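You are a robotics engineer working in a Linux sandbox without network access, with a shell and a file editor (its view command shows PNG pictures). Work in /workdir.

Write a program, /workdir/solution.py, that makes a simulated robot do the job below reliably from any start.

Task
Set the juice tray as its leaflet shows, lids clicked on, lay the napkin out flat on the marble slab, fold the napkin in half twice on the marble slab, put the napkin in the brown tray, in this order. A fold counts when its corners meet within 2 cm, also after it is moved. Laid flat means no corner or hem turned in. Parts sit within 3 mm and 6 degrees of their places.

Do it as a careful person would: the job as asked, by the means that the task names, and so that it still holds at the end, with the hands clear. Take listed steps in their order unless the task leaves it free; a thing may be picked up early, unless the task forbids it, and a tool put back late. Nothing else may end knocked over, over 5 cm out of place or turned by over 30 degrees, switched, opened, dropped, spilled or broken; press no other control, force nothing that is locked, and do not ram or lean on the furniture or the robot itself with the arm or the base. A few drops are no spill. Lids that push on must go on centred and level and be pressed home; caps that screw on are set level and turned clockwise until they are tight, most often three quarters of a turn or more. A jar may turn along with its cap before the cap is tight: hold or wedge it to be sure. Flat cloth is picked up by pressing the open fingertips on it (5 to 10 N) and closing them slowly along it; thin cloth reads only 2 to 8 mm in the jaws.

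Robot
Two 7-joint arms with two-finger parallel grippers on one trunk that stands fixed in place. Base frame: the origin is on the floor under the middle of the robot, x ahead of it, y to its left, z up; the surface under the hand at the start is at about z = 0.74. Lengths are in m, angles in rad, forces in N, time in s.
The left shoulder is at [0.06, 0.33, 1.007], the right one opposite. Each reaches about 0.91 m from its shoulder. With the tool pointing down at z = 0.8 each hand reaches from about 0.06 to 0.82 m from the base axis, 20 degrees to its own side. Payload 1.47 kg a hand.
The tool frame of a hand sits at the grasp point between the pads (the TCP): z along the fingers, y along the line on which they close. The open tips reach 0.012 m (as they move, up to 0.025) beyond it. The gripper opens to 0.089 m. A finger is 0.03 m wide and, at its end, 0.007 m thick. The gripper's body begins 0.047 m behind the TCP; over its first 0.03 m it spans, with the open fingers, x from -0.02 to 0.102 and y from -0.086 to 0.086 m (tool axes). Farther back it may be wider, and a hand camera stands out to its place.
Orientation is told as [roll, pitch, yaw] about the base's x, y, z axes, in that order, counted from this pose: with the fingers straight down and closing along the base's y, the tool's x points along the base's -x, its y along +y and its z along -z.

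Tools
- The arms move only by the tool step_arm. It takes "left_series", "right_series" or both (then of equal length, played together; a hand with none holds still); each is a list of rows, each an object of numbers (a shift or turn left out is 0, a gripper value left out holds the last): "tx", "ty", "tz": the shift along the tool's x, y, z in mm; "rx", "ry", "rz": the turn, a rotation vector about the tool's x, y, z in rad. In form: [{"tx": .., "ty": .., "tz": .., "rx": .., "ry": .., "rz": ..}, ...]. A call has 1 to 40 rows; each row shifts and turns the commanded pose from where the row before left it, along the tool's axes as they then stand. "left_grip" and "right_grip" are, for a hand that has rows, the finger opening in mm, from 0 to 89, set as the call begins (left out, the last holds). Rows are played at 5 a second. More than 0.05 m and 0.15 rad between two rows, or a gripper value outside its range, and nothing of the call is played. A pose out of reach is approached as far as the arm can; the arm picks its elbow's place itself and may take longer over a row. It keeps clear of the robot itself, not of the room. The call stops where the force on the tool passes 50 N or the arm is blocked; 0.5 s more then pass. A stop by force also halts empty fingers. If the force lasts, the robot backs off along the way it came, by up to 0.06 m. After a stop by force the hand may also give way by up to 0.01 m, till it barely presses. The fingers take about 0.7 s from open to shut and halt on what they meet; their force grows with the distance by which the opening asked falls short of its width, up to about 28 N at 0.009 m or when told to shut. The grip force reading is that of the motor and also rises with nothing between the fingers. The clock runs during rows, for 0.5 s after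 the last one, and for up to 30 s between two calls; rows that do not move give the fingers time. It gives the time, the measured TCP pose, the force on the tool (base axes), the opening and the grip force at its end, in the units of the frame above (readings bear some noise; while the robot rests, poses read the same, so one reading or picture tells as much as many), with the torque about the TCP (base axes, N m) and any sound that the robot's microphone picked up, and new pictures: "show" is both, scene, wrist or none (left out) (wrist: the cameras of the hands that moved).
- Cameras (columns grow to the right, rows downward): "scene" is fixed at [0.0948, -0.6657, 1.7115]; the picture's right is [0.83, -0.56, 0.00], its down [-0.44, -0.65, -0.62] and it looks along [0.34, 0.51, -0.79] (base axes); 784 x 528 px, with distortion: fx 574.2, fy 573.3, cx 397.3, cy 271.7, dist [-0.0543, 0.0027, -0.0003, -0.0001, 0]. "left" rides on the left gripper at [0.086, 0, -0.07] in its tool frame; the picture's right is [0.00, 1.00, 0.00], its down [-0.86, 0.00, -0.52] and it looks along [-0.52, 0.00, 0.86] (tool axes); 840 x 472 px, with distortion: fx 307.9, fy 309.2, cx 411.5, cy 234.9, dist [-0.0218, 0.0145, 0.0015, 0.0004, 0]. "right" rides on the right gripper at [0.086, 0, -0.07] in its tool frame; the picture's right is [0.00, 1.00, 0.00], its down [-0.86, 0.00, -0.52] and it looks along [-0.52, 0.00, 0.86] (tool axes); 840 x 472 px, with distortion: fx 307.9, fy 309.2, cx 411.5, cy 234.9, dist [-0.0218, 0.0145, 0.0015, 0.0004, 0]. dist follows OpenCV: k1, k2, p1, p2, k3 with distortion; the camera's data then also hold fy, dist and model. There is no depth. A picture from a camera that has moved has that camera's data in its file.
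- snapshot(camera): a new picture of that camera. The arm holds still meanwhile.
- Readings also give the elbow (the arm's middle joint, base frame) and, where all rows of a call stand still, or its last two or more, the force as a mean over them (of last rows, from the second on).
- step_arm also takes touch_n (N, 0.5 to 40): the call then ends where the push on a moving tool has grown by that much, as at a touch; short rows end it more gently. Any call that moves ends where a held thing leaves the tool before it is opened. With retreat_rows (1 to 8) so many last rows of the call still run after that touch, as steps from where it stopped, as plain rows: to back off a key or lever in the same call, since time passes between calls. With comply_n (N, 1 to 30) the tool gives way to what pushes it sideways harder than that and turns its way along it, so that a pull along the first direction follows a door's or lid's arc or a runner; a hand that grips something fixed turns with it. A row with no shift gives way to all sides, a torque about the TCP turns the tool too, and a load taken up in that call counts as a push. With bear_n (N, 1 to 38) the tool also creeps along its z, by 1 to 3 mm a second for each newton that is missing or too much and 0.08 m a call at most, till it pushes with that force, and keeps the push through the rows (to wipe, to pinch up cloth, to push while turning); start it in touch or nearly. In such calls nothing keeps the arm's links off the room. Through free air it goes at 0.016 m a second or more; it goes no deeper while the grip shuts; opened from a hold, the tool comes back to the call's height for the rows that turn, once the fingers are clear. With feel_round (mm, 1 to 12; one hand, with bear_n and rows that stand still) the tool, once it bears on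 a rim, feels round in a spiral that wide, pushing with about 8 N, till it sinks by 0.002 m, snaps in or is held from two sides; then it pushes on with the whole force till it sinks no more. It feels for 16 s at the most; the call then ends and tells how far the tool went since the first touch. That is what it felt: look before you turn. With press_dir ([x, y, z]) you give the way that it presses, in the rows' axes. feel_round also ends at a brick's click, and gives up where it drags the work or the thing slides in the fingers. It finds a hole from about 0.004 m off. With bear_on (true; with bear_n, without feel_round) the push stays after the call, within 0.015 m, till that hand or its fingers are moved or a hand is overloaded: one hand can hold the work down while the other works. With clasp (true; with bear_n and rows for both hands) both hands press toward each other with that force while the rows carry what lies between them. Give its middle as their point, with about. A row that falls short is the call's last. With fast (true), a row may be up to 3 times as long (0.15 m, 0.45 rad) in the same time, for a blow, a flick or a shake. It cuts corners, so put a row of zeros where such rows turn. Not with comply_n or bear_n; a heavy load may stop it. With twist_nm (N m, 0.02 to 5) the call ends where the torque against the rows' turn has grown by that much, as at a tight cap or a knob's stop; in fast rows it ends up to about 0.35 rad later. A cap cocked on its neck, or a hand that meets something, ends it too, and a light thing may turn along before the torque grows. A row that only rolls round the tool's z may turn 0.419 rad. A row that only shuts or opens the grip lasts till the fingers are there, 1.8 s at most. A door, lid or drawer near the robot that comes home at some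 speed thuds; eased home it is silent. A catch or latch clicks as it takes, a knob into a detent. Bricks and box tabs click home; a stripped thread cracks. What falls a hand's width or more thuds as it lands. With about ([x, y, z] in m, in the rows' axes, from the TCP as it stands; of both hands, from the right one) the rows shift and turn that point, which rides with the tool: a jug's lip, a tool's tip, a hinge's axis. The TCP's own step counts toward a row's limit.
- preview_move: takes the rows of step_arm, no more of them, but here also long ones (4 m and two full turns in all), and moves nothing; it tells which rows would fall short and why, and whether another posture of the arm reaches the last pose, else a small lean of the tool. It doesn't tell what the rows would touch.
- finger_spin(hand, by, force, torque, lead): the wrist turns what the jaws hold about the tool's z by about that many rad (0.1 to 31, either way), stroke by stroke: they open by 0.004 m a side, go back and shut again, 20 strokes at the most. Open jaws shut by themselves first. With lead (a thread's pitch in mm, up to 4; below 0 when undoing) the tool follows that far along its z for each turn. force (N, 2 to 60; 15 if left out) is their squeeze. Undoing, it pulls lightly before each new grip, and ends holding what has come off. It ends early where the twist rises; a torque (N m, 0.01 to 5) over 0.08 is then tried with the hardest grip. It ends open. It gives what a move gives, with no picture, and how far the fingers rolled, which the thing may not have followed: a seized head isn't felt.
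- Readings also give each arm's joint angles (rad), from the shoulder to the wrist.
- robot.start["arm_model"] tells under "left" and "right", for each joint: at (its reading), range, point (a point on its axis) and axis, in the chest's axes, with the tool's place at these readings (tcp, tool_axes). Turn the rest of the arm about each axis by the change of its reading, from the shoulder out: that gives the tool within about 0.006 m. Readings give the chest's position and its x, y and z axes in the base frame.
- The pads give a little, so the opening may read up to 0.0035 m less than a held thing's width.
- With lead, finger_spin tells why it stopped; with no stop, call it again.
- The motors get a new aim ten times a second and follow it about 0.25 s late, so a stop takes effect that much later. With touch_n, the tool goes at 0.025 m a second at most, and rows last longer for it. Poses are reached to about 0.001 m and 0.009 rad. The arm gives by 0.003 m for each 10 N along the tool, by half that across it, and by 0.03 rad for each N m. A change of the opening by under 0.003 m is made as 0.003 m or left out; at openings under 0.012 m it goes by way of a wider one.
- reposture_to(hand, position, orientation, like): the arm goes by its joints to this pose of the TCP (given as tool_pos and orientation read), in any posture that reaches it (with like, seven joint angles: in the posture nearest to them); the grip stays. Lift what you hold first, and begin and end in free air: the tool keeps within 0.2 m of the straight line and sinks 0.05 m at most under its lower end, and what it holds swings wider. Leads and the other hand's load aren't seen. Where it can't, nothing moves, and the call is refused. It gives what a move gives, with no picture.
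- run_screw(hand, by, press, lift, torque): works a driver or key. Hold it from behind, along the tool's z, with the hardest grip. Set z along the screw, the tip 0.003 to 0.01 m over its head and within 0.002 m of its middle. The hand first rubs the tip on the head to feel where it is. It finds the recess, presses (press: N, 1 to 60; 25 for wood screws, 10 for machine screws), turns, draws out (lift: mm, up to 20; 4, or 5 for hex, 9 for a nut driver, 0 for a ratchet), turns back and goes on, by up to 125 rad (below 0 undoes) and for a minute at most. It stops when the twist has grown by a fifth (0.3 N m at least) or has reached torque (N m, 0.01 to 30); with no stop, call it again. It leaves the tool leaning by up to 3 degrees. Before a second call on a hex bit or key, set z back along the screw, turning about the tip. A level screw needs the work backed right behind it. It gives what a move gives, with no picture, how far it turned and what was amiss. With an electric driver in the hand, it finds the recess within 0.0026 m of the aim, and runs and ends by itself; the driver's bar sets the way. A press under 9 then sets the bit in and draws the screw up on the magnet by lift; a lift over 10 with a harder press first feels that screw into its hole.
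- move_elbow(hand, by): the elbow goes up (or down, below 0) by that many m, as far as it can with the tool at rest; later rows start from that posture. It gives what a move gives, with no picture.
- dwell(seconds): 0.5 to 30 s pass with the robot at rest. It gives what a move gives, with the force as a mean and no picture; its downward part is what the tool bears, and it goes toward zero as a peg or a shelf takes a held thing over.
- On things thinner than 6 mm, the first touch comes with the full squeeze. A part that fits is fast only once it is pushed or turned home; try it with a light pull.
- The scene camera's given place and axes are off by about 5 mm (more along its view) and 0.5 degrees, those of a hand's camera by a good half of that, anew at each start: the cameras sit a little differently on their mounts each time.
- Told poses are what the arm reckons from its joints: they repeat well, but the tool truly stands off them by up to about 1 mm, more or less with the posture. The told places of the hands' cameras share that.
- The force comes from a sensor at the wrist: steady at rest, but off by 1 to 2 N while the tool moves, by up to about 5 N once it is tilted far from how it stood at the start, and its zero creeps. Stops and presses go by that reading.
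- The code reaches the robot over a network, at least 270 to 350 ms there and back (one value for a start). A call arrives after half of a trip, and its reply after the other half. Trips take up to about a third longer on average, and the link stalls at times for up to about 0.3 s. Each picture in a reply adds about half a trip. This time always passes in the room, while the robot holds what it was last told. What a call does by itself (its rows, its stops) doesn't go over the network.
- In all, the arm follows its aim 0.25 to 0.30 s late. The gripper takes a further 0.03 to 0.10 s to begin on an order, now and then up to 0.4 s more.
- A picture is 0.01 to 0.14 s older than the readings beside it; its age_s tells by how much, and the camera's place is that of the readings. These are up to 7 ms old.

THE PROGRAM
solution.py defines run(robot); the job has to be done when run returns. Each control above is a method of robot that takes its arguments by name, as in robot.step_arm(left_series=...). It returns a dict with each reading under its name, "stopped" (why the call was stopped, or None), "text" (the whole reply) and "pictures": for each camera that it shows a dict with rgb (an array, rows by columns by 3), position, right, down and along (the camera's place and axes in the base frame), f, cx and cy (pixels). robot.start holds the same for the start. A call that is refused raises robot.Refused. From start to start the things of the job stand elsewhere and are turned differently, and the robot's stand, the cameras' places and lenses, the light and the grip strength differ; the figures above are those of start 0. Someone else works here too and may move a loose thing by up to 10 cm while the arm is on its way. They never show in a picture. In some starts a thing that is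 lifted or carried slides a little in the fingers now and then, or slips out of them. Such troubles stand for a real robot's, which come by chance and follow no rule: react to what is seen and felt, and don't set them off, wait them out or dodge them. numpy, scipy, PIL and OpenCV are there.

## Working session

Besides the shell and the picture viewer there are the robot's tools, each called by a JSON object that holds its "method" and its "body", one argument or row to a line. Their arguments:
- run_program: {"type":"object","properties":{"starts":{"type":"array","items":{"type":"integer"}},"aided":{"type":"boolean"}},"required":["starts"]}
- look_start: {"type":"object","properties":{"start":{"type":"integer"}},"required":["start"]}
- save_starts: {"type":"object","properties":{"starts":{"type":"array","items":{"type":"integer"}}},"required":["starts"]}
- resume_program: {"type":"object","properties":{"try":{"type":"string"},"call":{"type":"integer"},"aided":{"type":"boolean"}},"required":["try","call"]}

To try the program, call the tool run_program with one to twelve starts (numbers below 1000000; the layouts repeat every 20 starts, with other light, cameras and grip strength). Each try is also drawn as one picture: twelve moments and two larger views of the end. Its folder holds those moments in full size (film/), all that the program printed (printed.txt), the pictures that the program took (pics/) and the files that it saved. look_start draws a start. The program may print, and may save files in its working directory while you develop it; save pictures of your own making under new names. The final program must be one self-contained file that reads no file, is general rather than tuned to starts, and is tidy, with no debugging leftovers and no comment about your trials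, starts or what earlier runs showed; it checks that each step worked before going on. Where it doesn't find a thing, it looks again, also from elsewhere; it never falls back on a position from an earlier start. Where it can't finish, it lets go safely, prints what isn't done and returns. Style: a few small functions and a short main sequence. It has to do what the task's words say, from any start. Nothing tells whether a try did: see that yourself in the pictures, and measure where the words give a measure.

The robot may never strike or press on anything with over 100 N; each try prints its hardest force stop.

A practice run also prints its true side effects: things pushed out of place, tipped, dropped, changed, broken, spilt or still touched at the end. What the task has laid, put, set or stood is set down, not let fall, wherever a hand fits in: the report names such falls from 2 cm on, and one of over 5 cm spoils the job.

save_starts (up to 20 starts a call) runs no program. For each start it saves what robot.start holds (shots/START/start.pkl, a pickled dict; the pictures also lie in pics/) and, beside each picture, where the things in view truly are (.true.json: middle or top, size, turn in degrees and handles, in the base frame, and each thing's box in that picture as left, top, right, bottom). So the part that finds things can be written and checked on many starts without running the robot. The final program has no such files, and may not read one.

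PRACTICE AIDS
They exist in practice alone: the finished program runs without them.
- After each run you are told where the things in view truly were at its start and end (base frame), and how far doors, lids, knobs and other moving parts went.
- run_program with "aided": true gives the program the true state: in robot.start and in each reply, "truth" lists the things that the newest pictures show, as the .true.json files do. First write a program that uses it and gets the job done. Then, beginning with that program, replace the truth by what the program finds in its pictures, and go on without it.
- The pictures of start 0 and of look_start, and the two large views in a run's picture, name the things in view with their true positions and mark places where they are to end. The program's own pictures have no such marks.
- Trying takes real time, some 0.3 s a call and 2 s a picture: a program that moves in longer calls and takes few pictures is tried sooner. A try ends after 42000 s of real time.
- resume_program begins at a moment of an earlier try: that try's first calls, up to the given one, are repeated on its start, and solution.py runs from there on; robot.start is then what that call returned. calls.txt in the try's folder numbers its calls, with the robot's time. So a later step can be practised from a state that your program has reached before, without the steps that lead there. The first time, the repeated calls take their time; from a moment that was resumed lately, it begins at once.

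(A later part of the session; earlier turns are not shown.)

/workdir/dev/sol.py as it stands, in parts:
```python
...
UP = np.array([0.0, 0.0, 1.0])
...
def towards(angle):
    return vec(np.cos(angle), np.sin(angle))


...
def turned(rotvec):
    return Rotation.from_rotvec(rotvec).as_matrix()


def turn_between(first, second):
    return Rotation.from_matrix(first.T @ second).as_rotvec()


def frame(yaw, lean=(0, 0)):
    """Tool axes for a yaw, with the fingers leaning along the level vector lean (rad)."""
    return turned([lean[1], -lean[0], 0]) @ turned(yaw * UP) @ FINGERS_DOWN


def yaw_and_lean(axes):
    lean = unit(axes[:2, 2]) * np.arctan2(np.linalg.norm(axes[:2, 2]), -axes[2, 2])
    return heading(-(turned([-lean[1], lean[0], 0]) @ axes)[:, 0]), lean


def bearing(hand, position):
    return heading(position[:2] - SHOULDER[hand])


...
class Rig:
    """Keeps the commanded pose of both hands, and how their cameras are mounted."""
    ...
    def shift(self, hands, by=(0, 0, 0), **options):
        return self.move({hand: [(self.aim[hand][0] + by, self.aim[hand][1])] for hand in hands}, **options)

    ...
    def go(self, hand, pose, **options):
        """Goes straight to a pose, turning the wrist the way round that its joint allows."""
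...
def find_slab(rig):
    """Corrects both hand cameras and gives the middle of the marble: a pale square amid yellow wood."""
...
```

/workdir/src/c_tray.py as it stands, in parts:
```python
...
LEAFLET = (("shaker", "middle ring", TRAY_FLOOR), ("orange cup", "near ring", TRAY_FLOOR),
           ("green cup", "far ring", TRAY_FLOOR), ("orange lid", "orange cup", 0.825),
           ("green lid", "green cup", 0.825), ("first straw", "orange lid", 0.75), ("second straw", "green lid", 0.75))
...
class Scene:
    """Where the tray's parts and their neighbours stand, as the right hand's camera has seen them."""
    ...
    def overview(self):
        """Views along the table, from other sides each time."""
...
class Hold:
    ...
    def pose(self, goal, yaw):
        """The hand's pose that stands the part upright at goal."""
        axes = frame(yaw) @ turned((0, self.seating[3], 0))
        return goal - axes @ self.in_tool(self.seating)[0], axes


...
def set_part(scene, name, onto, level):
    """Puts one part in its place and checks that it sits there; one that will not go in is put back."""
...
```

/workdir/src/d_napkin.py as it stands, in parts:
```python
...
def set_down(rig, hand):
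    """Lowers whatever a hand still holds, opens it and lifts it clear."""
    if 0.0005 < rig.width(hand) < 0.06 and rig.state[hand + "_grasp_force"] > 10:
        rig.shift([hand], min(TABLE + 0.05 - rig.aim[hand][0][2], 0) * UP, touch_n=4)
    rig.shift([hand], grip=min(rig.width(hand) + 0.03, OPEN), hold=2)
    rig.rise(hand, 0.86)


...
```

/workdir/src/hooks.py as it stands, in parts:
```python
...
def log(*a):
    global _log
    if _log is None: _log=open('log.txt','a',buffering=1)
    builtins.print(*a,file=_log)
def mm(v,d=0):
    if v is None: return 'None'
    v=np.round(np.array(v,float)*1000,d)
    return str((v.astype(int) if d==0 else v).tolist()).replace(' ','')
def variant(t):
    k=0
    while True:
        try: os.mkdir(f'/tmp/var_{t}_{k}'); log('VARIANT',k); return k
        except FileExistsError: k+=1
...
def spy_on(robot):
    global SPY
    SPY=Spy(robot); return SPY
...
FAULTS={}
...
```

```bash
cd /workdir && sed -n 271,503p src/c_tray.py
```

```text
class Hold:
    """How a part sits between the right hand's fingers.

    A seating is four numbers: the tool's x and y where the part's axis passes the pads,
    the length of the axis from there to the part's base, and its pitch about the closing line.
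    """

    def __init__(self, rig, name, base, axis=UP):
        position, axes = rig.pose("right")
        (x, _, z), pitch = (base - position) @ axes, np.arctan2(axis @ axes[:, 0], -axis @ axes[:, 2])
        self.rig, self.name, self.kind = rig, name, LOOSE[name][0]
        self.seating = vec(x + (z - PADS) * np.tan(pitch), 0, (z - PADS) / np.cos(pitch), pitch)
        biases = combinations((8, 0.0004), (3, 0.0003), (8, 0.0005), (3, 0.015))
        tag('got' + name)  #D
        self.bias = biases[self.fits(self.seating + biases).argmax()]

    @staticmethod
    def in_tool(seating):
        """The part's base and axis in the tool's frame."""
        x, y, length, pitch = seating.T
        axis = np.stack([np.sin(pitch), 0 * pitch, -np.cos(pitch)], -1)
        return np.stack([x, y, PADS + 0 * x], -1) - (length * axis.T).T, axis

    def fits(self, seatings):
        """How well a new picture bears out each of the seatings."""
        view, (position, axes), (bases, axis) = self.rig.look("right"), self.rig.pose("right"), self.in_tool(seatings)
        return view.match(self.kind.edges, position + bases @ axes.T, axis @ axes.T)[0]

    def check(self):
        """Sees whether the part has slid along the fingers or pivoted between them."""
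        keep_hold(self.rig, "right", 0.004)
        changes = combinations((1, 0.0004), (1, 0.0003), (33, 0.0007), (22, 0.015))
        tag('held' + self.name)  #D
        fits = self.fits(self.seating + self.bias + changes)
        best = (fits - (changes != 0) @ (0, 0, 0.08, 0.1)).argmax()
        self.seating += changes[best] * (0, 0, 1, 1)
        log('   held', self.name, 'slide', mm(changes[best, 2], 1), 'pivot', round(changes[best, 3], 2), 'fit', np.round([fits[best], fits[(changes[:, 2:] == 0).all(1)].max(), fits.max()], 2), 'bias', mm(self.bias, 1), in_truth(self))  #D

    def pose(self, goal, yaw):
        """The hand's pose that stands the part upright at goal."""
        axes = frame(yaw) @ turned((0, self.seating[3], 0))
        return goal - axes @ self.in_tool(self.seating)[0], axes


def fallen_grips(scene, name, base, axis, lean):
    """The ways to grip a fallen part, as merit, base, axis, fingertips, tool axes and the width in the jaws."""
    kind, tilt = LOOSE[name][0], np.arccos(axis[2])
    for base, axis in [(base, axis), (base + kind.height * axis, -axis)][:1 + (kind is STRAW)]:
        for yaw in heading(axis) + np.arange(24) * np.pi / 12:
            top_behind = -axis[:2] @ towards(yaw)
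            if kind is LID and tilt < 0.8:
                tip, axes, width = base + kind.grip * axis, frame(yaw, -tilt * unit(axis[:2])), BOSS
                liking = -0.03 * top_behind
            else:
                axes, width = frame(yaw, lean * towards(yaw)), 2 * kind.radius
                tip = base + FALLEN[kind].grip * axis + min(0.012, kind.radius - 0.001) * axes[:, 2]
                liking = (0.015 + lean) * top_behind + 0.02 * axis[2] - 0.1 * lean * abs(wrist_turn("right", tip, yaw) - LYING_TURN)
            if abs(axis @ axes[:, 1]) < 0.12 and 0.25 < wrist_turn("right", tip, yaw) < 6.05:
                yield scene.room(name, tip, yaw, width + 0.022) + liking, base, axis, tip, axes, width


def grip_fallen(scene, name, base, axis, lean):
    """Grips a tilted lid by its boss and all else across its axis; gives its middle and axis in the tool's frame."""
    rig, kind = scene.rig, LOOSE[name][0]
    _, base, axis, tip, axes, width = max(fallen_grips(scene, name, base, axis, lean), key=lambda grip: grip[0])
    position, axes = reaching("right", tip, *yaw_and_lean(axes))
    over = position - 0.04 * axes[:, 2]
    rig.go("right", (at(over, 0.95), axes), grip=width + 0.022)
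    rig.move({"right": [(over, axes), (position, axes)]}, touch_n=5, step=0.005)
    rig.shift(["right"], grip=0, hold=2)
    log('NOTE fallen grip', mm(rig.pose("right")[0] - position), 'w', mm(rig.width("right")), 'lean', round(lean, 1))  #D
    if abs(rig.width("right") - width) > 0.005:
        raise Slipped
    position, axes = rig.pose("right")
    return (base + axis * kind.height / 2 - position) @ axes, axis @ axes


def put_on_marble(scene, kind, middle, axis, turn, swing):
    """Sets a held part down on the free marble with the hand pitched by swing; gives its base and axis there."""
    rig, spot = scene.rig, scene.slab - (0, 0.02)
    spot -= max(apart(spot, SHOULDER["right"]) - 0.68, 0) * unit(spot - SHOULDER["right"])
    axes = frame(bearing("right", spot) + turn) @ turned((0, swing, 0))
    upright = abs(axes @ axis)[2]
    low = at(spot, TABLE + 0.012 + upright * kind.height / 2 + np.sqrt(1.001 - upright ** 2) * kind.radius) - axes @ middle
    rig.rise("right", 0.97, step=0.025)
    rig.go("right", (at(low, 0.93), axes), step=0.025)
    rig.move({"right": [(low, axes)]}, touch_n=8)
    keep_hold(rig, "right", 0.004)
    rig.shift(["right"], -0.03 * UP, touch_n=3, step=0.002)
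    position, axes = rig.pose("right")
    log('NOTE put', 'swing', round(swing, 2), mm(position - low), rig.force("right"))  #D
    rig.shift(["right"], grip=rig.width("right") + 0.024, hold=4)
    rig.rise("right", 0.95, step=0.025)
    return position + axes @ (middle - axis * kind.height / 2), axes @ axis


def stand_up(scene, name):
    """Stands a fallen part up on the marble; where one grip won't do that, it lays it there for a second one."""
    rig, kind, base, axis = scene.rig, LOOSE[name][0], scene.places.pop(name), scene.tilted.pop(name)
    fallen = FALLEN[kind]
    try:
        for lean in (0, 0.5 * (kind is not STRAW)):
            middle, axis = grip_fallen(scene, name, base, axis, lean)
            pitch = np.arctan2(axis[0], -axis[2])
            if -0.35 < pitch < fallen.swing + fallen.rocks_back:
                base, axis = put_on_marble(scene, kind, middle, axis, STANDING_TURN, min(pitch, fallen.swing))
                break
            swing = np.clip(pitch - np.sign(pitch) * fallen.rest, -0.35, fallen.swing)
            turn = STANDING_TURN if swing > 0.5 else LYING_TURN - np.pi * (pitch < 0 and kind is not LID)
            base, axis = put_on_marble(scene, kind, middle, axis, turn, swing)
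        scene.places[name] = at(base, TABLE)
        rig.reposture("right", at(scene.slab - (0, 0.2), 1.0), np.pi)
    except Slipped:
        log('NOTE lost')  #D
        rig.shift(["right"], grip=rig.width("right") + 0.02, hold=1)
        scene.search(name, rig.pose("right")[0])


def pick(scene, name):
    """Grips a part where it stands; gives the hold, the place of its base and the tool's yaw."""
    rig, kind = scene.rig, LOOSE[name][0]
    for _ in range(7):
        base, yaw = scene.locate(name, lambda place: scene.best_yaw(name, place))
        if name in scene.tilted:
            stand_up(scene, name)
            continue
        position, axes = reaching("right", base + kind.grip * UP, yaw)
        position += 0.015 * abs(axes[2, 0]) * UP
        over = position + (kind.height - kind.grip + 0.012) * UP
        rig.go("right", (at(over, max(over[2], 0.94)), axes), grip=kind.opening)
        rig.move({"right": [(over, axes)]})
        tag('near' + name)  #D
        if scene.sight(name, rig.look("right"), base, 0.005) is None:
            scene.search(name, base)
            continue
        rig.move({"right": [(position, axes)]}, touch_n=6)
        if rig.pose("right")[0][2] < position[2] + 0.007:
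            rig.shift(["right"], grip=0, hold=2)
            log('   gripped', name, mm(rig.width("right"), 1), mm(rig.pose("right")[0] - position, 1), 'room', mm(scene.room(name, base + kind.grip * UP, yaw, kind.opening)))  #D
            return Hold(rig, name, base), base, yaw
        rig.rise("right", 1.0)
        rig.reposture("right", rig.aim["right"][0], np.pi)
    raise Trouble(f"the {name} could not be gripped")


def carry(scene, hold, goal, yaw):
    """Carries a part, as low as is safe, till it hangs over its goal."""
    rig, kind, start, seat = scene.rig, hold.kind, scene.rig.pose("right"), hold.pose(goal, yaw)
    hang = seat[0][2] - goal[2]
    level = max(goal[2] + kind.sink, 0.81 if kind is STRAW else 0.782) + hang
    for place, radius, top in scene.obstacles(hold.name):
        gap = apart(np.linspace(start[0], goal, 30), place).min() - radius
        level = max(level, top + (0.02 + hang if gap < kind.radius + 0.012 else 0.005 if gap < 0.075 else
                                  -0.035 if gap < 0.14 else -1))
    for pose in ((at(start[0], level), start[1]), (at(seat[0], level), seat[1]), (seat[0] + kind.sink * UP, seat[1])):
        keep_hold(rig, "right", 0.004)
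        inject(rig, hold, pose)  #D
        rig.go("right", pose, step=0.025)


def lower(hold, goal, yaw):
    """Lowers a part till it rests, giving way where it lands on a slope; gives its height over goal."""
    rig, kind = hold.rig, hold.kind
    rig.rise("right", hold.pose(goal, yaw)[0][2] + kind.sink, step=0.025)
    hold.check()
    position, axes = hold.pose(goal, yaw)
    rig.move({"right": [(position + kind.sink * UP, axes)]}, step=0.025)
    for give_way in (True, False):
        rig.shift(["right"], (position[2] - 0.012 - rig.aim["right"][0][2]) * UP, touch_n=4, step=0.005)
        keep_hold(rig, "right", 0.004)
        height = rig.pose("right")[0][2] - position[2]
        log('   down', mm(rig.pose("right")[0] - position, 1), rig.force("right"))  #D
        if height < 0.004 or kind is LID or not give_way:
            return height
        rig.shift(["right"], hold=10, bear_n=8, comply_n=1.5)


def click_on(rig, height, snaps):
    """Feels a lid off the cup's rim, then presses ever harder till it is heard to snap; tells whether it did."""
    if height > 0.0035:
        rig.shift(["right"], hold=2, bear_n=8, feel_round=5)
    for force in (12, 24, 38):
        if rig.snaps == snaps:
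            rig.shift(["right"], hold=8, bear_n=force, comply_n=2)
    rig.shift(["right"], hold=6, bear_n=2)
    return rig.snaps > snaps


def fit_in(hold, goal, yaw):
    """Seats a part, tapping round its place till it clicks or sinks; tells whether it is home."""
    snaps = hold.rig.snaps
    for nudge in NUDGES:
        height = lower(hold, goal + nudge, yaw)
        if click_on(hold.rig, height, snaps) if hold.kind is LID else height < 0.004:
            return True
    return False


def set_part(scene, name, onto, level):
    """Puts one part in its place and checks that it sits there; one that will not go in is put back."""
    rig, kind, found = scene.rig, LOOSE[name][0], None
    for _ in range(5):
        if found is None:
            target, yaw = scene.locate(onto, lambda place: scene.best_yaw(name, at(place, level)))
        goal, home = at(target, level), False
        hold, base, first_yaw = pick(scene, name)
        try:
            carry(scene, hold, goal, yaw)
            home = fit_in(hold, goal, yaw)
            if not home:
                carry(scene, hold, base, first_yaw)
                lower(hold, base, first_yaw)
        except Slipped:
            log('   SLIPPED', name, mm(rig.pose("right")[0]))  #D
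            print(f"The {name} slipped out of the fingers.")
        let_go = rig.pose("right")[0]
        rig.shift(["right"], grip=max(rig.width("right"), 2 * kind.radius * (kind is not LID)) + 0.02, hold=1)
        found = scene.measure(name, goal, yaw) if apart(let_go, goal) < 0.03 else None
        log('   SET', name, home, None if found is None else mm((found - target)[:2], 1), truth(name, goal))  #D
        if found is None:
            scene.search(name, let_go)
            continue
        scene.places[name] = found
        if home and apart(found, goal) < 0.008:
            scene.set.append(name)
            return
    raise Trouble(f"the {name} does not sit in its place")


def set_tray(scene):
    for name, onto, level in LEAFLET:
        set_part(scene, name, onto, level)
    scene.rig.park("right")
```

```bash
cd /workdir && cat src/z_main.py src/hooks.py src/build.py; cat dev/x_d.py; echo -----; cat dev/x_d2.py; echo ----; cat dev/x_t.py; echo ---; cat dev/hd.py
```

```text
def run(robot):
    robot = spy_on(robot)  #D
    rig = Rig(robot)
    try:
        scene = Scene(rig, find_slab(rig))
        log('SLAB', mm(scene.slab), truth('marble slab'))  #D
        set_tray(scene)
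        do_napkin(rig, scene.slab, scene.tray()[0])
        print("The tray is set and the folded napkin lies in it.")
    except (Trouble, robot.Refused) as trouble:
        log(traceback.format_exc()[-400:])  #D
        print(f"Not finished: {trouble}; the steps after that are not done either.")
        for hand in HANDS:
            set_down(rig, hand)
    for hand in HANDS:
        rig.park(hand)
    log('END', f"t={rig.state['time']:.0f}")  #D
# dev hooks, pasted before the sources in a dev build
import sys; sys.path.insert(0,'/workdir/dev')
import time, os, pickle, builtins, traceback
np.set_printoptions(precision=3,suppress=True,linewidth=200,legacy='1.25')
_log=None
def log(*a):
    global _log
    if _log is None: _log=open('log.txt','a',buffering=1)
    builtins.print(*a,file=_log)
def mm(v,d=0):
    if v is None: return 'None'
    v=np.round(np.array(v,float)*1000,d)
    return str((v.astype(int) if d==0 else v).tolist()).replace(' ','')
def variant(t):
    k=0
    while True:
        try: os.mkdir(f'/tmp/var_{t}_{k}'); log('VARIANT',k); return k
        except FileExistsError: k+=1
SPY=None
class Spy:
    def __init__(s,robot):
        s.r=robot; s.start=robot.start; s.Refused=robot.Refused; s.n=0; s.t0=time.time(); s.truth={}; s.keep(robot.start); s.tag=''; s.last=robot.start; s.np=0; s.all=open('calls.log','a',buffering=1)
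    def keep(s,st):
        if st.get('truth'):
            for n in {t['name'] for t in st['truth']}: s.truth[n]=[t for t in st['truth'] if t['name']==n]
    def __getattr__(s,name):
        f=getattr(s.r,name)
        def call(**kw):
            try: st=f(**kw)
            except s.Refused as e: log('REFUSED',name,str(e)[:200]); raise
            s.n+=1; s.keep(st)
            if name!='snapshot': s.last=st
            if name=='snapshot':
                s.np+=1; p=st['pictures'][kw['camera']]; fn=f"p{s.np:03d}_{kw['camera'][0]}_{s.tag}"
                pickle.dump({**p,'rgb':cv2.imencode('.jpg',p['rgb'][...,::-1],[1,97])[1],'truth':st.get('truth'),'keys':list(st),'tool':(lambda q:(q[kw['camera']+'_tool_pos'],q[kw['camera']+'_orientation']))({**s.last,**st})},open(fn+'.pkl','wb'))
                builtins.print(f'[{s.n}] pic',fn,file=s.all)
            elif 'time' in st:
                hs=[h for h in ('left','right') if h+'_series' in kw or kw.get('hand')==h]
                o=f"[{s.n}] t={st['time']:.0f} "+(name+' ' if name!='step_arm' else '')+' '.join(f"{k}={v}" for k,v in kw.items() if not k.endswith('_series') and not k.endswith('_grip') and k not in('like','position','orientation','hand'))
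                for h in hs:
                    j=st[h+'_joint angles']
                    o+=f" |{h[0]} {mm(st[h+'_tool_pos'])} F{np.round(st[h+'_force'],1).tolist()} w{st[h+'_grip_width']*1000:.1f} g{st[h+'_grasp_force']:.0f}"+(f" FLIP{np.round(j,1).tolist()}" if j[5]<0.1 or abs(j[4])>1.5 or abs(j[2])>2.5 else '')
                ex={k:v for k,v in st.items() if k not in ('text','truth','pictures','time','stopped') and not k.startswith(('left_','right_','chest','left joints','right joints','stopped in'))}
                o+=f" {(st['stopped'] or '')[:130]} {str(ex)[:160] if ex else ''} W{time.time()-s.t0:.0f}"
                builtins.print(o,file=s.all)
                ex.pop('stops so far',0)
                if (ex and ex!={'heard':'snap'}) or (st['stopped'] and 'touch_n' not in kw): log(o)
            return st
        return call
def spy_on(robot):
    global SPY
    SPY=Spy(robot); return SPY
def tag(t):
    if SPY: SPY.tag=t.replace(' ','')
_N={'shaker':'white spice shaker','orange cup':'orange juice cup','green cup':'green juice cup','orange lid':'orange cup lid','green lid':'green cup lid','first straw':'steel straw','second straw':'steel straw','beaker':'black pulp beaker','pusher':'green pusher'}
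def _t(name,near):
    ts=SPY.truth.get(_N.get(name,name),[]) if SPY else []
    if not ts: return None
    return ts[0] if near is None else min(ts,key=lambda t:np.linalg.norm(np.array(t['centre'][:2])-near[:2]))
def err(name,base):
    t=_t(name,base); return '' if t is None or base is None else 'err'+mm(base[:2]-t['centre'][:2])
def truth(name,near=None):
    t=_t(name,near); return '' if t is None else f"true{mm(t.get('centre',t.get('top')))} t{t.get('tilt','')}"
OFFSET={}
def offset(name): return OFFSET.pop(name,0)
def hold_state(rig,hs): return ' '.join(f"{h[0]}:w{rig.width(h)*1000:.1f},g{rig.state[h+'_grasp_force']:.0f}" for h in hs)
def tskew(c):
    c=c[:,:2]; m=c-c.mean(0); c=c[[int(np.argmax(m@w)) for w in((1,-1),(-1,-1),(-1,1),(1,1))]]
    return f'D{(apart(c[3],c[1])-apart(c[0],c[2]))*1000:.0f}'
def nap():
    t=SPY.truth.get('napkin') if SPY else None
    if not t: return ''
    c=np.array(t[0]['own_corners']); d=lambda i,j:np.linalg.norm(c[i]-c[j])
    g=sorted([d(0,1),d(1,2),d(2,3),d(3,0),d(0,2),d(1,3)])
    return f"open {t[0]['lies_open']} top {mm(t[0]['top_z']-0.74)} "+(f"gaps {mm(g[:2])}" if g[1]<0.06 and g[5]>0.15 else f"gap {mm(g[5])}" if g[5]<=0.15 else tskew(c))
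def show(s): log(f'  [{SPY.n}] SHEET p{SPY.np}',SPY.tag,'mid',mm(s.middle),'size',mm(s.size),'ang',round(s.angle,2),'area',round(s.share,3),"sides",mm(s.sides()),'|',nap(),f'd{s.skew()*1000:.0f}' if s.share>0.85 else '')
V={'rounds':12,'depth':0.032,'open':0.038,'shake':1,'release':1}
def in_truth(h):
    p,ax=h.rig.pose('right'); t=_t(h.name,p)
    if t is None: return ''
    b,a=h.in_tool(h.seating); c=b+h.kind.height/2*a
    return f"cerr{mm(c-(np.array(t['centre'])-p)@ax)} t{t.get('tilt')}"
FAULTS={}
def inject(rig,h,pose):
    """dev faults: FAULTS[name]=[(leg, kind, size)]"""
    h.leg=getattr(h,'leg',-1)+1; f=FAULTS.get(h.name)
    if not f or f[0][0]!=h.leg: return
    _,k,v=f.pop(0); log('   FAULT',k,v); w=rig.width('right'); p,ax=rig.aim['right']
    if k=='drop':
        rig.go('right',(p+v*(pose[0]-p),ax@turned(v*turn_between(ax,pose[1]))),step=0.025); rig.shift(['right'],grip=w+0.02,hold=1); rig.shift(['right'],0.03*UP); rig.shift(['right'],grip=0,hold=2); raise Slipped
    rig.shift(['right'],grip=w+0.008,hold=1)
    if k=='slide': rig.shift(['right'],v*UP)
    if k=='pitch': a2=ax@turned((0,v,0)); rig.move({'right':[(p+(ax-a2)[:,2]*PADS,a2)]})
    rig.shift(['right'],grip=0,hold=2); rig.shift(['right'],0.01*UP)
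    if k=='pitch': rig.move({'right':[(p+0.015*UP,ax)]})
# build.py dev [extra main file] | final
import sys,glob,re
mode=sys.argv[1]; fs=sorted(glob.glob('/workdir/src/[a-z]_*.py'))
src='\n\n\n'.join(open(f).read().strip('\n') for f in fs)+'\n'
if mode=='final':
    src='\n'.join(l for l in src.split('\n') if not l.rstrip().endswith('#D')).replace('#F ','')
else:
    src=src.replace('\nTABLE = 0.74','\n'+open('/workdir/src/hooks.py').read()+'\nTABLE = 0.74',1)
    if len(sys.argv)>2: src+='\n\n'+open(sys.argv[2]).read()
open('/workdir/dev/sol.py','w').write(src)
if mode!='lib': open('/workdir/solution.py','w').write(src)
compile(src,'solution.py','exec'); print('built',mode,len(src.split('\n')),'lines')
def run(robot):
    robot = spy_on(robot); rig = Rig(robot); k = variant('d58'); r = np.random.default_rng(k)
    scene = Scene(rig, find_slab(rig))
    for name, onto, level in (LEAFLET[i] for i in (3, 4, 0, 2)):
        try:
            scene.locate('middle ring', lambda p: np.pi) if not scene.places else 0
            hold, base, yaw = pick(scene, name)
            goal = at(scene.places[onto if 'ring' in onto else 'near ring'], level)
            spot = goal + r.uniform(0.1, 0.6) * (base - goal) * (1, 1, 0) + (0, 0.03 * ('lid' in name), 0)
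            carry(scene, hold, spot, yaw)
            if 'lid' in name or r.random() < 0.7:
                p, ax = rig.aim['right']; rig.go('right', (p + 0.02 * UP, frame(yaw, r.uniform(0.5, 0.9) * towards(bearing('right', p) + r.choice([-1.6, 1.6])))))
            rig.shift(['right'], grip=rig.width('right') + 0.025, hold=3)
            centre = rig.pose('right')[0][:2]; scene.places.pop(name); scene.set.append(name)
            rig.rise('right', 1.0); tag('fell' + name)
            for y in bearing("right", centre) + vec(1.1, np.pi, 5.2): rig.look("right", reaching("right", at(centre - 0.02 * towards(y), 0.98), y))
            log('FELL', name, mm(centre), truth(name))
        except (Trouble, Slipped): log(traceback.format_exc()[-200:])
-----
def run(robot):
    robot = spy_on(robot); rig = Rig(robot); k = variant('d60'); r = np.random.default_rng(k)
    scene = Scene(rig, find_slab(rig)); log('SLAB', mm(scene.slab))
    for step in LEAFLET[:3]: set_part(scene, *step)
    for name, onto, level in (LEAFLET[i] for i in (5, 6, 3, 4)):
        try:
            goal = at(scene.places[{'orange lid': 'orange cup', 'green lid': 'green cup'}.get(onto, onto)], level)
            hold, base, yaw = pick(scene, name)
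            FAULTS[name] = [(1, 'drop', r.uniform(0.1, 0.8))]
            try: carry(scene, hold, goal, yaw)
            except Slipped: pass
            rig.shift(['right'], grip=0.03, hold=3)
            centre = rig.pose('right')[0][:2]; scene.places.pop(name); scene.set.append(name)
            rig.rise('right', 1.0); tag('fell' + name)
            for y in bearing("right", centre) + vec(1.1, np.pi, 5.2): rig.look("right", reaching("right", at(centre - 0.02 * towards(y), 0.98), y))
            log('FELL', name, mm(centre), [(mm(t['centre']), t.get('tilt')) for t in SPY.truth[_N[name]]])
        except (Trouble, Slipped): log(traceback.format_exc()[-200:])
    scene.overview()
----
def run(robot):
    robot = spy_on(robot); rig = Rig(robot); k = variant('t57'); r = np.random.default_rng(k)
    for name in list(LOOSE)[:7]:
        c = r.integers(3); lid = 'lid' in name
        if c == 1: FAULTS[name] = [(0, 'slide', round(r.uniform(0.004, 0.008 if lid else 0.016), 3))]
        if c == 2 and 'straw' not in name: FAULTS[name] = [(0, 'pitch', round(r.choice([-1, 1]) * r.uniform(0.06, 0.2), 2))]
    try:
        scene = Scene(rig, find_slab(rig)); set_tray(scene)
    except Trouble: log(traceback.format_exc()[-300:])
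---
# hd.py RUN [starts]: faults, in-hand estimates and landings per part
import sys,glob,re
for d in sorted(glob.glob(f'/workdir/runs/{sys.argv[1]}_start*'),key=lambda d:int(d.split('start')[1])):
    if sys.argv[2:] and d.split('start')[1] not in sys.argv[2:]: continue
    o=''
    for l in open(d+'/log.txt'):
        p=l.split()
        if 'gripped' in l and '[' in l: o+='\n  '+''.join(w[0] for w in p[1:3] if w.isalpha())
        elif 'FAULT' in l: o+=f' F:{p[1][0]}{p[2]}'
        elif l.startswith('   held'):
            m=re.search(r'slide (\S+) pivot (\S+) fit \[(.*?)\] bias \S+ ?(?:cerr(\S+) t(\d+))?',l); f=[float(x) for x in m[3].split()]
            if float(m[1]) or float(m[2]) or 'F:' in o[-9:]: o+=f' <s{m[1]} p{m[2]} +{f[0]-f[1]:.2f} e{m[4]} t{m[5]}>'
        elif l.startswith('   down'): o+=' %d'%round(float(re.search(r',([-\d.]+)\]',l)[1]))
        elif 'SLIPPED' in l and ':w' not in l: o+=' SLIP'
        elif 'SET ' in l and 'False' in l: o+=' NO'
        elif l.startswith('NOTE') and 'EDGE' not in o: o+=l[4:].rstrip()
        elif 'EDGE' in l: break
    print(d.split('start')[1],' |'.join(x.strip()[:330] for x in o.split('\n')))
```

```bash
cd /workdir && cp -r src good/src_060 && python - <<'E'
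import re
p='src/hooks.py'; s=open(p).read()
s=s.replace("""    if k=='drop':
""","""    if k=='fall':
        q=p+v[0]*(pose[0]-p); rig.go('right',(q,ax@turned(v[0]*turn_between(ax,pose[1]))),step=0.025); q,a2=rig.aim['right']
        rig.go('right',(q+0.02*UP,frame(yaw_and_lean(a2)[0],v[1]*towards(bearing('right',q)+v[2])))); rig.shift(['right'],grip=w+0.025,hold=3); rig.shift(['right'],0.04*UP); rig.go('right',(q+0.06*UP,a2)); rig.shift(['right'],grip=0,hold=2); raise Slipped
    if k=='drop':
""")
open(p,'w').write(s)
E
cat > dev/x_r.py <<'E'
def run(robot):
    robot = spy_on(robot); rig = Rig(robot); k = variant(VTAG); r = np.random.default_rng(k + VSEED)
    plan = [('shaker', 'first straw'), ('orange cup', 'green lid'), ('green cup', 'second straw'), ('orange lid', 'shaker'),
            ('shaker', 'green lid'), ('orange cup', 'first straw'), ('green cup', 'orange lid'), ('green lid', 'second straw')][k % 8]
    for name in plan:
        FAULTS[name] = [(1, 'fall', (round(r.uniform(0.05, 0.6), 2), round(r.uniform(0.45, 0.8), 2), r.choice([-1.6, 1.6])))]
    scene = Scene(rig, find_slab(rig)); log('SLAB', mm(scene.slab))
    for name, onto, level in LEAFLET:
        try:
            set_part(scene, name, onto, level)
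        except Exception:
            log('NOTE EXC', name, traceback.format_exc()[-300:].replace('\n', ' / ')); set_down(rig, 'right'); scene.tilted.clear(); scene.places.pop(name, None); scene.set.append(name)
            if 'cup' in name or 'lid' in name: break
    scene.overview()
VTAG, VSEED = 'r61', 0
E
python src/build.py dev dev/x_r.py; grep -n "def set_down" -A14 src/d_napkin.py
```

```text
built dev 1492 lines
177:def set_down(rig, hand):
178-    """Lowers whatever a hand still holds, opens it and lifts it clear."""
179-    if 0.0005 < rig.width(hand) < 0.06 and rig.state[hand + "_grasp_force"] > 10:
180-        rig.shift([hand], min(TABLE + 0.05 - rig.aim[hand][0][2], 0) * UP, touch_n=4)
181-    rig.shift([hand], grip=min(rig.width(hand) + 0.03, OPEN), hold=2)
182-    rig.rise(hand, 0.86)
183-
184-
185-# ---------------------------------------------------------------- the napkin's steps
186-
187-class Napkin:
188-    """The steps of the napkin's work, each with the check of what it should leave."""
189-
190-    def __init__(self, rig, slab, tray):
191-        self.rig, self.slab, self.tray = rig, slab, tray
```

{"method": "run_program", "body": {
  "starts": [84,85,86,87,88,89,90,91],
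  "aided": true
}}

```text
start 84: the program ran to its end; ended at 622 s after 301 calls; force stops 0; side effects: none; picture: runs/061_start84/film.png
truly, at the start (base frame, m): white spice shaker middle [0.335, -0.13, 0.767], turned -156.0 degrees; green juice cup middle [0.336, 0.022, 0.782], turned 125.0 degrees; steel straw middle [0.505, -0.371, 0.82], turned -63.0 degrees; orange juice cup middle [0.308, -0.255, 0.782], turned 179.0 degrees; steel straw middle [0.544, -0.351, 0.82], turned -63.0 degrees; green cup lid middle [0.352, -0.345, 0.754], turned -109.0 degrees; orange cup lid middle [0.385, -0.253, 0.754], turned -102.0 degrees; napkin middle [0.6, 0.241, 0.759], its own corners [[0.69, 0.269, 0.758], [0.707, 0.205, 0.741], [0.58, 0.111, 0.756], [0.558, 0.313, 0.761]], 34% lying open; marble slab top [0.465, 0.225, 0.74], turned -90.0 degrees; brown tray top [0.545, -0.085, 0.746], turned -90.0 degrees; brown tray middle [0.545, -0.14, 0.751], turned -90.0 degrees; steel straw holder middle [0.525, -0.361, 0.762], turned -63.0 degrees; black pulp beaker middle [0.355, -0.422, 0.767], turned -90.0 degrees; green pusher middle [0.52, -0.46, 0.781], turned -90.0 degrees; green froth sieve middle [0.44, -0.455, 0.752], turned -90.0 degrees
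truly, at the end (base frame, m): white spice shaker middle [0.543, -0.243, 0.773], turned 108.0 degrees; green juice cup middle [0.609, -0.243, 0.788], turned 84.0 degrees; steel straw middle [0.608, -0.243, 0.822], turned -56.0 degrees; orange juice cup middle [0.477, -0.242, 0.788], turned 176.0 degrees; steel straw middle [0.476, -0.243, 0.822], turned 41.0 degrees; green cup lid middle [0.609, -0.243, 0.839], turned -175.0 degrees; orange cup lid middle [0.477, -0.242, 0.839], turned 110.0 degrees; napkin middle [0.6, 0.241, 0.759], its own corners [[0.69, 0.269, 0.758], [0.707, 0.205, 0.741], [0.58, 0.11, 0.756], [0.561, 0.312, 0.763]], 33% lying open; marble slab top [0.465, 0.225, 0.74], turned -90.0 degrees; brown tray top [0.545, -0.085, 0.746], turned -90.0 degrees; brown tray middle [0.544, -0.14, 0.751], turned -90.0 degrees; steel straw holder middle [0.524, -0.361, 0.762], turned -63.0 degrees; leaflet middle [0.807, -0.124, 0.873], turned -93.0 degrees; black pulp beaker middle [0.355, -0.422, 0.767], turned -90.0 degrees; green pusher middle [0.52, -0.46, 0.781], turned -90.0 degrees; green froth sieve middle [0.44, -0.455, 0.752], turned -90.0 degrees
The shaker slipped out of the fingers.
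The green lid slipped out of the fingers.

start 85: the program ran to its end; ended at 900 s after 400 calls; force stops 0; side effects: gj funnel tipped; gj funnel was pushed out of place; picture: runs/061_start85/film.png
truly, at the start (base frame, m): white spice shaker middle [0.465, -0.314, 0.767], turned 37.0 degrees; green juice cup middle [0.388, 0.086, 0.783], turned -8.0 degrees; steel straw middle [0.527, -0.324, 0.82], turned -87.0 degrees; orange juice cup middle [0.345, -0.016, 0.782], turned 60.0 degrees; steel straw middle [0.571, -0.321, 0.82], turned -87.0 degrees; green cup lid middle [0.356, -0.298, 0.754], turned 89.0 degrees; orange cup lid middle [0.373, -0.116, 0.754], turned -103.0 degrees; napkin middle [0.665, 0.306, 0.759], its own corners [[0.735, 0.372, 0.741], [0.776, 0.311, 0.741], [0.656, 0.164, 0.776], [0.558, 0.367, 0.741]], 39% lying open; marble slab top [0.465, 0.275, 0.74], turned -90.0 degrees; brown tray top [0.545, -0.035, 0.746], turned -90.0 degrees; brown tray middle [0.545, -0.09, 0.751], turned -90.0 degrees; steel straw holder middle [0.549, -0.322, 0.762], turned -87.0 degrees; black pulp beaker middle [0.355, -0.372, 0.767], turned -90.0 degrees; green pusher middle [0.52, -0.41, 0.781], turned -90.0 degrees; green froth sieve middle [0.44, -0.405, 0.752], turned -90.0 degrees; clear shot beaker middle [0.355, -0.457, 0.767], turned -90.0 degrees
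truly, at the end (base frame, m): white spice shaker middle [0.544, -0.191, 0.773], turned 65.0 degrees; green juice cup middle [0.61, -0.192, 0.788], turned -47.0 degrees; steel straw middle [0.557, -0.42, 0.744], turned -9.0 degrees; orange juice cup middle [0.48, -0.192, 0.788], turned 38.0 degrees; steel straw middle [0.48, -0.193, 0.823], turned -153.0 degrees; green cup lid middle [0.61, -0.192, 0.839], turned 170.0 degrees; orange cup lid middle [0.48, -0.192, 0.839], turned 168.0 degrees; napkin middle [0.665, 0.306, 0.759], its own corners [[0.735, 0.372, 0.741], [0.776, 0.311, 0.741], [0.656, 0.164, 0.776], [0.558, 0.367, 0.741]], 39% lying open; marble slab top [0.465, 0.275, 0.74], turned -90.0 degrees; brown tray top [0.545, -0.035, 0.746], turned -90.0 degrees; brown tray middle [0.545, -0.09, 0.751], turned -90.0 degrees; steel straw holder middle [0.56, -0.308, 0.762], turned -79.0 degrees; black pulp beaker middle [0.355, -0.372, 0.767], turned -90.0 degrees; green pusher middle [0.519, -0.411, 0.781], turned -92.0 degrees; green froth sieve middle [0.436, -0.419, 0.752], turned -90.0 degrees; leaflet middle [0.838, -0.108, 0.873], turned -89.0 degrees
The shaker slipped out of the fingers.
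The first straw slipped out of the fingers.

start 86: the program ran to its end; ended at 587 s after 207 calls; force stops 0; side effects: none; picture: runs/061_start86/film.png
truly, at the start (base frame, m): white spice shaker middle [0.387, -0.349, 0.767], turned -137.0 degrees; green juice cup middle [0.298, 0.041, 0.783], turned 108.0 degrees; steel straw middle [0.494, -0.344, 0.82], turned -109.0 degrees; orange juice cup middle [0.289, -0.081, 0.782], turned -117.0 degrees; steel straw middle [0.536, -0.358, 0.82], turned -109.0 degrees; green cup lid middle [0.294, -0.329, 0.754], turned -140.0 degrees; orange cup lid middle [0.327, -0.218, 0.754], turned 178.0 degrees; napkin middle [0.586, 0.253, 0.759], its own corners [[0.686, 0.294, 0.741], [0.66, 0.211, 0.741], [0.531, 0.123, 0.742], [0.516, 0.345, 0.741]], 35% lying open; marble slab top [0.415, 0.225, 0.74], turned -90.0 degrees; brown tray top [0.495, -0.085, 0.746], turned -90.0 degrees; brown tray middle [0.495, -0.14, 0.751], turned -90.0 degrees; steel straw holder middle [0.515, -0.351, 0.762], turned -109.0 degrees; green pusher middle [0.47, -0.46, 0.781], turned -90.0 degrees; black pulp beaker middle [0.305, -0.422, 0.767], turned -90.0 degrees; leaflet middle [0.763, -0.162, 0.873], turned -101.0 degrees; green froth sieve middle [0.39, -0.455, 0.752], turned -90.0 degrees
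truly, at the end (base frame, m): white spice shaker middle [0.496, -0.242, 0.773], turned 79.0 degrees; green juice cup middle [0.299, 0.042, 0.783], turned 108.0 degrees; steel straw middle [0.494, -0.344, 0.82], turned -109.0 degrees; orange juice cup middle [0.274, -0.007, 0.765], turned -90.0 degrees; steel straw middle [0.536, -0.358, 0.82], turned -109.0 degrees; green cup lid middle [0.294, -0.329, 0.754], turned -140.0 degrees; orange cup lid middle [0.363, 0.249, 0.758], turned 145.0 degrees; napkin middle [0.586, 0.253, 0.758], its own corners [[0.686, 0.294, 0.741], [0.66, 0.211, 0.741], [0.531, 0.123, 0.741], [0.516, 0.345, 0.741]], 36% lying open; marble slab top [0.415, 0.225, 0.74], turned -90.0 degrees; brown tray top [0.495, -0.085, 0.746], turned -90.0 degrees; brown tray middle [0.495, -0.14, 0.751], turned -90.0 degrees; steel straw holder middle [0.515, -0.351, 0.762], turned -109.0 degrees; black pulp beaker middle [0.305, -0.422, 0.767], turned -90.0 degrees; leaflet middle [0.763, -0.162, 0.873], turned -101.0 degrees; green pusher middle [0.47, -0.46, 0.781], turned -90.0 degrees; green froth sieve middle [0.39, -0.455, 0.752], turned -90.0 degrees
The orange cup slipped out of the fingers.

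start 87: the program ran to its end; ended at 1346 s after 485 calls; force stops 0; side effects: gj sieve tipped; gj sieve was pushed out of place; picture: runs/061_start87/film.png
truly, at the start (base frame, m): white spice shaker middle [0.487, -0.423, 0.767], turned 169.0 degrees; green juice cup middle [0.209, -0.042, 0.782], turned 42.0 degrees; steel straw middle [0.387, -0.398, 0.82], turned -82.0 degrees; orange juice cup middle [0.252, -0.136, 0.782], turned -69.0 degrees; steel straw middle [0.43, -0.392, 0.82], turned -82.0 degrees; green cup lid middle [0.287, -0.329, 0.754], turned -74.0 degrees; orange cup lid middle [0.235, -0.245, 0.754], turned -88.0 degrees; napkin middle [0.519, 0.201, 0.755], its own corners [[0.593, 0.254, 0.757], [0.625, 0.206, 0.741], [0.556, 0.066, 0.747], [0.391, 0.229, 0.741]], 41% lying open; marble slab top [0.365, 0.175, 0.74], turned -90.0 degrees; brown tray top [0.445, -0.135, 0.746], turned -90.0 degrees; steel straw holder middle [0.409, -0.395, 0.762], turned -82.0 degrees; brown tray middle [0.445, -0.19, 0.751], turned -90.0 degrees; green pusher middle [0.42, -0.51, 0.781], turned -90.0 degrees; black pulp beaker middle [0.255, -0.472, 0.767], turned -90.0 degrees; green froth sieve middle [0.34, -0.505, 0.752], turned -90.0 degrees; red feed hopper middle [0.515, -0.525, 0.76], turned -90.0 degrees
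truly, at the end (base frame, m): white spice shaker middle [0.444, -0.305, 0.776], turned -112.0 degrees; green juice cup middle [0.51, -0.291, 0.788], turned -14.0 degrees; steel straw middle [0.387, -0.398, 0.821], turned -82.0 degrees; orange juice cup middle [0.379, -0.293, 0.788], turned 77.0 degrees; green cup lid middle [0.415, -0.322, 0.775], turned -121.0 degrees; orange cup lid middle [0.379, -0.293, 0.839], turned -108.0 degrees; napkin middle [0.519, 0.201, 0.755], its own corners [[0.593, 0.254, 0.757], [0.625, 0.206, 0.741], [0.556, 0.066, 0.747], [0.391, 0.229, 0.741]], 41% lying open; marble slab top [0.365, 0.175, 0.74], turned -90.0 degrees; brown tray top [0.445, -0.135, 0.746], turned -90.0 degrees; brown tray middle [0.445, -0.19, 0.751], turned -90.0 degrees; steel straw holder middle [0.409, -0.395, 0.762], turned -82.0 degrees; leaflet middle [0.707, -0.221, 0.873], turned -83.0 degrees; green froth sieve middle [0.312, 0.193, 0.764], turned -81.0 degrees
The orange cup slipped out of the fingers.
The green lid slipped out of the fingers.

start 88: the program ran to its end; ended at 587 s after 298 calls; force stops 0; side effects: none; picture: runs/061_start88/film.png
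truly, at the start (base frame, m): white spice shaker middle [0.615, -0.302, 0.767], turned -12.0 degrees; green juice cup middle [0.361, -0.009, 0.782], turned 137.0 degrees; steel straw middle [0.512, -0.303, 0.82], turned -102.0 degrees; orange juice cup middle [0.327, -0.109, 0.782], turned -176.0 degrees; steel straw middle [0.555, -0.312, 0.82], turned -102.0 degrees; green cup lid middle [0.323, -0.262, 0.754], turned 59.0 degrees; orange cup lid middle [0.434, -0.326, 0.754], turned -9.0 degrees; napkin middle [0.651, 0.337, 0.755], its own corners [[0.705, 0.415, 0.751], [0.761, 0.356, 0.741], [0.705, 0.202, 0.741], [0.531, 0.348, 0.741]], 41% lying open; marble slab top [0.465, 0.275, 0.74], turned -90.0 degrees; brown tray top [0.545, -0.035, 0.746], turned -90.0 degrees; brown tray middle [0.545, -0.09, 0.751], turned -90.0 degrees; steel straw holder middle [0.534, -0.308, 0.762], turned -102.0 degrees; black pulp beaker middle [0.355, -0.372, 0.767], turned -90.0 degrees; green pusher middle [0.52, -0.41, 0.781], turned -90.0 degrees; green froth sieve middle [0.44, -0.405, 0.752], turned -90.0 degrees; clear shot beaker middle [0.355, -0.457, 0.767], turned -90.0 degrees
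truly, at the end (base frame, m): white spice shaker middle [0.545, -0.191, 0.773], turned 23.0 degrees; green juice cup middle [0.609, -0.193, 0.788], turned 25.0 degrees; steel straw middle [0.477, -0.192, 0.822], turned -80.0 degrees; steel straw middle [0.609, -0.192, 0.822], turned -71.0 degrees; green cup lid middle [0.609, -0.193, 0.839], turned 106.0 degrees; orange cup lid middle [0.477, -0.192, 0.839], turned 128.0 degrees; napkin middle [0.651, 0.337, 0.755], its own corners [[0.705, 0.415, 0.751], [0.761, 0.356, 0.741], [0.705, 0.202, 0.741], [0.531, 0.348, 0.741]], 41% lying open; marble slab top [0.465, 0.275, 0.74], turned -90.0 degrees; brown tray top [0.545, -0.035, 0.746], turned -90.0 degrees; brown tray middle [0.545, -0.09, 0.751], turned -90.0 degrees; steel straw holder middle [0.534, -0.308, 0.762], turned -102.0 degrees; black pulp beaker middle [0.355, -0.372, 0.767], turned -90.0 degrees; leaflet middle [0.806, -0.062, 0.873], turned -92.0 degrees; green pusher middle [0.52, -0.41, 0.781], turned -90.0 degrees; green froth sieve middle [0.44, -0.405, 0.752], turned -90.0 degrees
The green cup slipped out of the fingers.
The second straw slipped out of the fingers.

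start 89: the program ran to its end; ended at 678 s after 318 calls; force stops 0; side effects: none; picture: runs/061_start89/film.png
truly, at the start (base frame, m): white spice shaker middle [0.299, -0.192, 0.767], turned -48.0 degrees; green juice cup middle [0.357, 0.044, 0.783], turned 18.0 degrees; steel straw middle [0.559, -0.375, 0.82], turned -76.0 degrees; orange juice cup middle [0.331, -0.077, 0.782], turned -60.0 degrees; steel straw middle [0.602, -0.364, 0.82], turned -76.0 degrees; green cup lid middle [0.387, -0.289, 0.754], turned -159.0 degrees; orange cup lid middle [0.374, -0.182, 0.754], turned -102.0 degrees; napkin middle [0.702, 0.231, 0.756], its own corners [[0.776, 0.314, 0.741], [0.8, 0.232, 0.741], [0.72, 0.097, 0.747], [0.593, 0.261, 0.742]], 33% lying open; marble slab top [0.465, 0.225, 0.74], turned -90.0 degrees; brown tray top [0.545, -0.085, 0.746], turned -90.0 degrees; steel straw holder middle [0.581, -0.369, 0.762], turned -76.0 degrees; brown tray middle [0.545, -0.14, 0.751], turned -90.0 degrees; green pusher middle [0.52, -0.46, 0.781], turned -90.0 degrees; red feed hopper middle [0.615, -0.475, 0.76], turned -90.0 degrees; green froth sieve middle [0.44, -0.455, 0.752], turned -90.0 degrees; leaflet middle [0.831, -0.07, 0.873], turned -97.0 degrees
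truly, at the end (base frame, m): white spice shaker middle [0.546, -0.242, 0.773], turned 0.0 degrees; green juice cup middle [0.61, -0.243, 0.788], turned -24.0 degrees; steel straw middle [0.478, -0.243, 0.822], turned 53.0 degrees; orange juice cup middle [0.478, -0.243, 0.788], turned -92.0 degrees; green cup lid middle [0.61, -0.243, 0.839], turned 114.0 degrees; orange cup lid middle [0.478, -0.243, 0.839], turned -89.0 degrees; napkin middle [0.702, 0.231, 0.756], its own corners [[0.776, 0.314, 0.741], [0.8, 0.232, 0.741], [0.72, 0.097, 0.747], [0.593, 0.261, 0.742]], 33% lying open; marble slab top [0.465, 0.225, 0.74], turned -90.0 degrees; brown tray top [0.545, -0.085, 0.746], turned -90.0 degrees; brown tray middle [0.545, -0.14, 0.751], turned -90.0 degrees; steel straw holder middle [0.581, -0.37, 0.762], turned -75.0 degrees; leaflet middle [0.831, -0.07, 0.873], turned -97.0 degrees
The shaker slipped out of the fingers.
The orange lid slipped out of the fingers.

start 90: the program ran to its end; ended at 658 s after 264 calls; force stops 0; side effects: none; picture: runs/061_start90/film.png
truly, at the start (base frame, m): white spice shaker middle [0.614, -0.407, 0.767], turned -146.0 degrees; green juice cup middle [0.427, -0.007, 0.783], turned -180.0 degrees; steel straw middle [0.504, -0.43, 0.82], turned -72.0 degrees; orange juice cup middle [0.336, -0.054, 0.782], turned 54.0 degrees; steel straw middle [0.546, -0.416, 0.82], turned -72.0 degrees; green cup lid middle [0.423, -0.333, 0.754], turned -64.0 degrees; orange cup lid middle [0.404, -0.236, 0.754], turned -113.0 degrees; napkin middle [0.723, 0.229, 0.756], its own corners [[0.825, 0.267, 0.741], [0.819, 0.181, 0.742], [0.633, 0.101, 0.769], [0.68, 0.334, 0.741]], 40% lying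 open; marble slab top [0.515, 0.175, 0.74], turned -90.0 degrees; brown tray top [0.595, -0.135, 0.746], turned -90.0 degrees; clear shot beaker middle [0.405, -0.557, 0.767], turned -90.0 degrees; clear juicing bowl middle [0.43, -0.7, 0.767], turned -90.0 degrees; black pulp beaker middle [0.405, -0.472, 0.767], turned -90.0 degrees; white wiper cage middle [0.42, -0.855, 0.771], turned -70.0 degrees; orange shaft seal middle [0.505, -0.585, 0.746], turned -90.0 degrees; green froth sieve middle [0.49, -0.505, 0.752], turned -90.0 degrees
truly, at the end (base frame, m): white spice shaker middle [0.596, -0.293, 0.773], turned 167.0 degrees; green juice cup middle [0.661, -0.292, 0.788], turned 18.0 degrees; steel straw middle [0.504, -0.43, 0.82], turned -72.0 degrees; orange juice cup middle [0.529, -0.291, 0.788], turned 11.0 degrees; steel straw middle [0.546, -0.416, 0.82], turned -72.0 degrees; green cup lid middle [0.421, -0.337, 0.754], turned -62.0 degrees; orange cup lid middle [0.444, -0.319, 0.766], turned -171.0 degrees; napkin middle [0.723, 0.229, 0.756], its own corners [[0.825, 0.267, 0.741], [0.819, 0.181, 0.742], [0.633, 0.101, 0.769], [0.68, 0.334, 0.741]], 40% lying open; marble slab top [0.515, 0.175, 0.74], turned -90.0 degrees; brown tray top [0.595, -0.135, 0.746], turned -90.0 degrees; brown tray middle [0.595, -0.19, 0.751], turned -90.0 degrees; steel straw holder middle [0.525, -0.423, 0.762], turned -72.0 degrees; black pulp beaker middle [0.405, -0.472, 0.767], turned -90.0 degrees; green pusher middle [0.57, -0.51, 0.781], turned -90.0 degrees; green froth sieve middle [0.49, -0.505, 0.752], turned -90.0 degrees; leaflet middle [0.859, -0.087, 0.873], turned -94.0 degrees
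The green cup slipped out of the fingers.
The orange lid slipped out of the fingers.

start 91: the program ran to its end; ended at 789 s after 365 calls; force stops 0; side effects: none; picture: runs/061_start91/film.png
truly, at the start (base frame, m): white spice shaker middle [0.728, -0.39, 0.767], turned -52.0 degrees; green juice cup middle [0.361, -0.05, 0.782], turned -85.0 degrees; steel straw middle [0.497, -0.417, 0.82], turned -94.0 degrees; orange juice cup middle [0.378, -0.154, 0.782], turned 97.0 degrees; steel straw middle [0.541, -0.419, 0.82], turned -94.0 degrees; green cup lid middle [0.378, -0.333, 0.754], turned 15.0 degrees; orange cup lid middle [0.353, -0.236, 0.754], turned 167.0 degrees; napkin middle [0.641, 0.227, 0.759], its own corners [[0.735, 0.262, 0.742], [0.711, 0.163, 0.741], [0.564, 0.111, 0.784], [0.581, 0.319, 0.741]], 38% lying open; marble slab top [0.465, 0.175, 0.74], turned -90.0 degrees; brown tray top [0.545, -0.135, 0.746], turned -90.0 degrees; clear shot beaker middle [0.355, -0.557, 0.767], turned -90.0 degrees; clear juicing bowl middle [0.38, -0.7, 0.767], turned -90.0 degrees; black pulp beaker middle [0.355, -0.472, 0.767], turned -90.0 degrees; orange shaft seal middle [0.455, -0.585, 0.746], turned -90.0 degrees; white wiper cage middle [0.37, -0.855, 0.771], turned -70.0 degrees; green froth sieve middle [0.44, -0.505, 0.752], turned -90.0 degrees
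truly, at the end (base frame, m): white spice shaker middle [0.545, -0.291, 0.773], turned 84.0 degrees; green juice cup middle [0.61, -0.292, 0.788], turned -124.0 degrees; steel straw middle [0.477, -0.292, 0.822], turned 42.0 degrees; green cup lid middle [0.61, -0.292, 0.839], turned 27.0 degrees; orange cup lid middle [0.478, -0.292, 0.839], turned 67.0 degrees; napkin middle [0.641, 0.227, 0.759], its own corners [[0.735, 0.262, 0.742], [0.711, 0.163, 0.741], [0.564, 0.111, 0.784], [0.581, 0.319, 0.741]], 38% lying open; marble slab top [0.465, 0.175, 0.74], turned -90.0 degrees; brown tray top [0.545, -0.135, 0.746], turned -90.0 degrees; brown tray middle [0.545, -0.19, 0.751], turned -90.0 degrees
The green lid slipped out of the fingers.
The second straw slipped out of the fingers.
```

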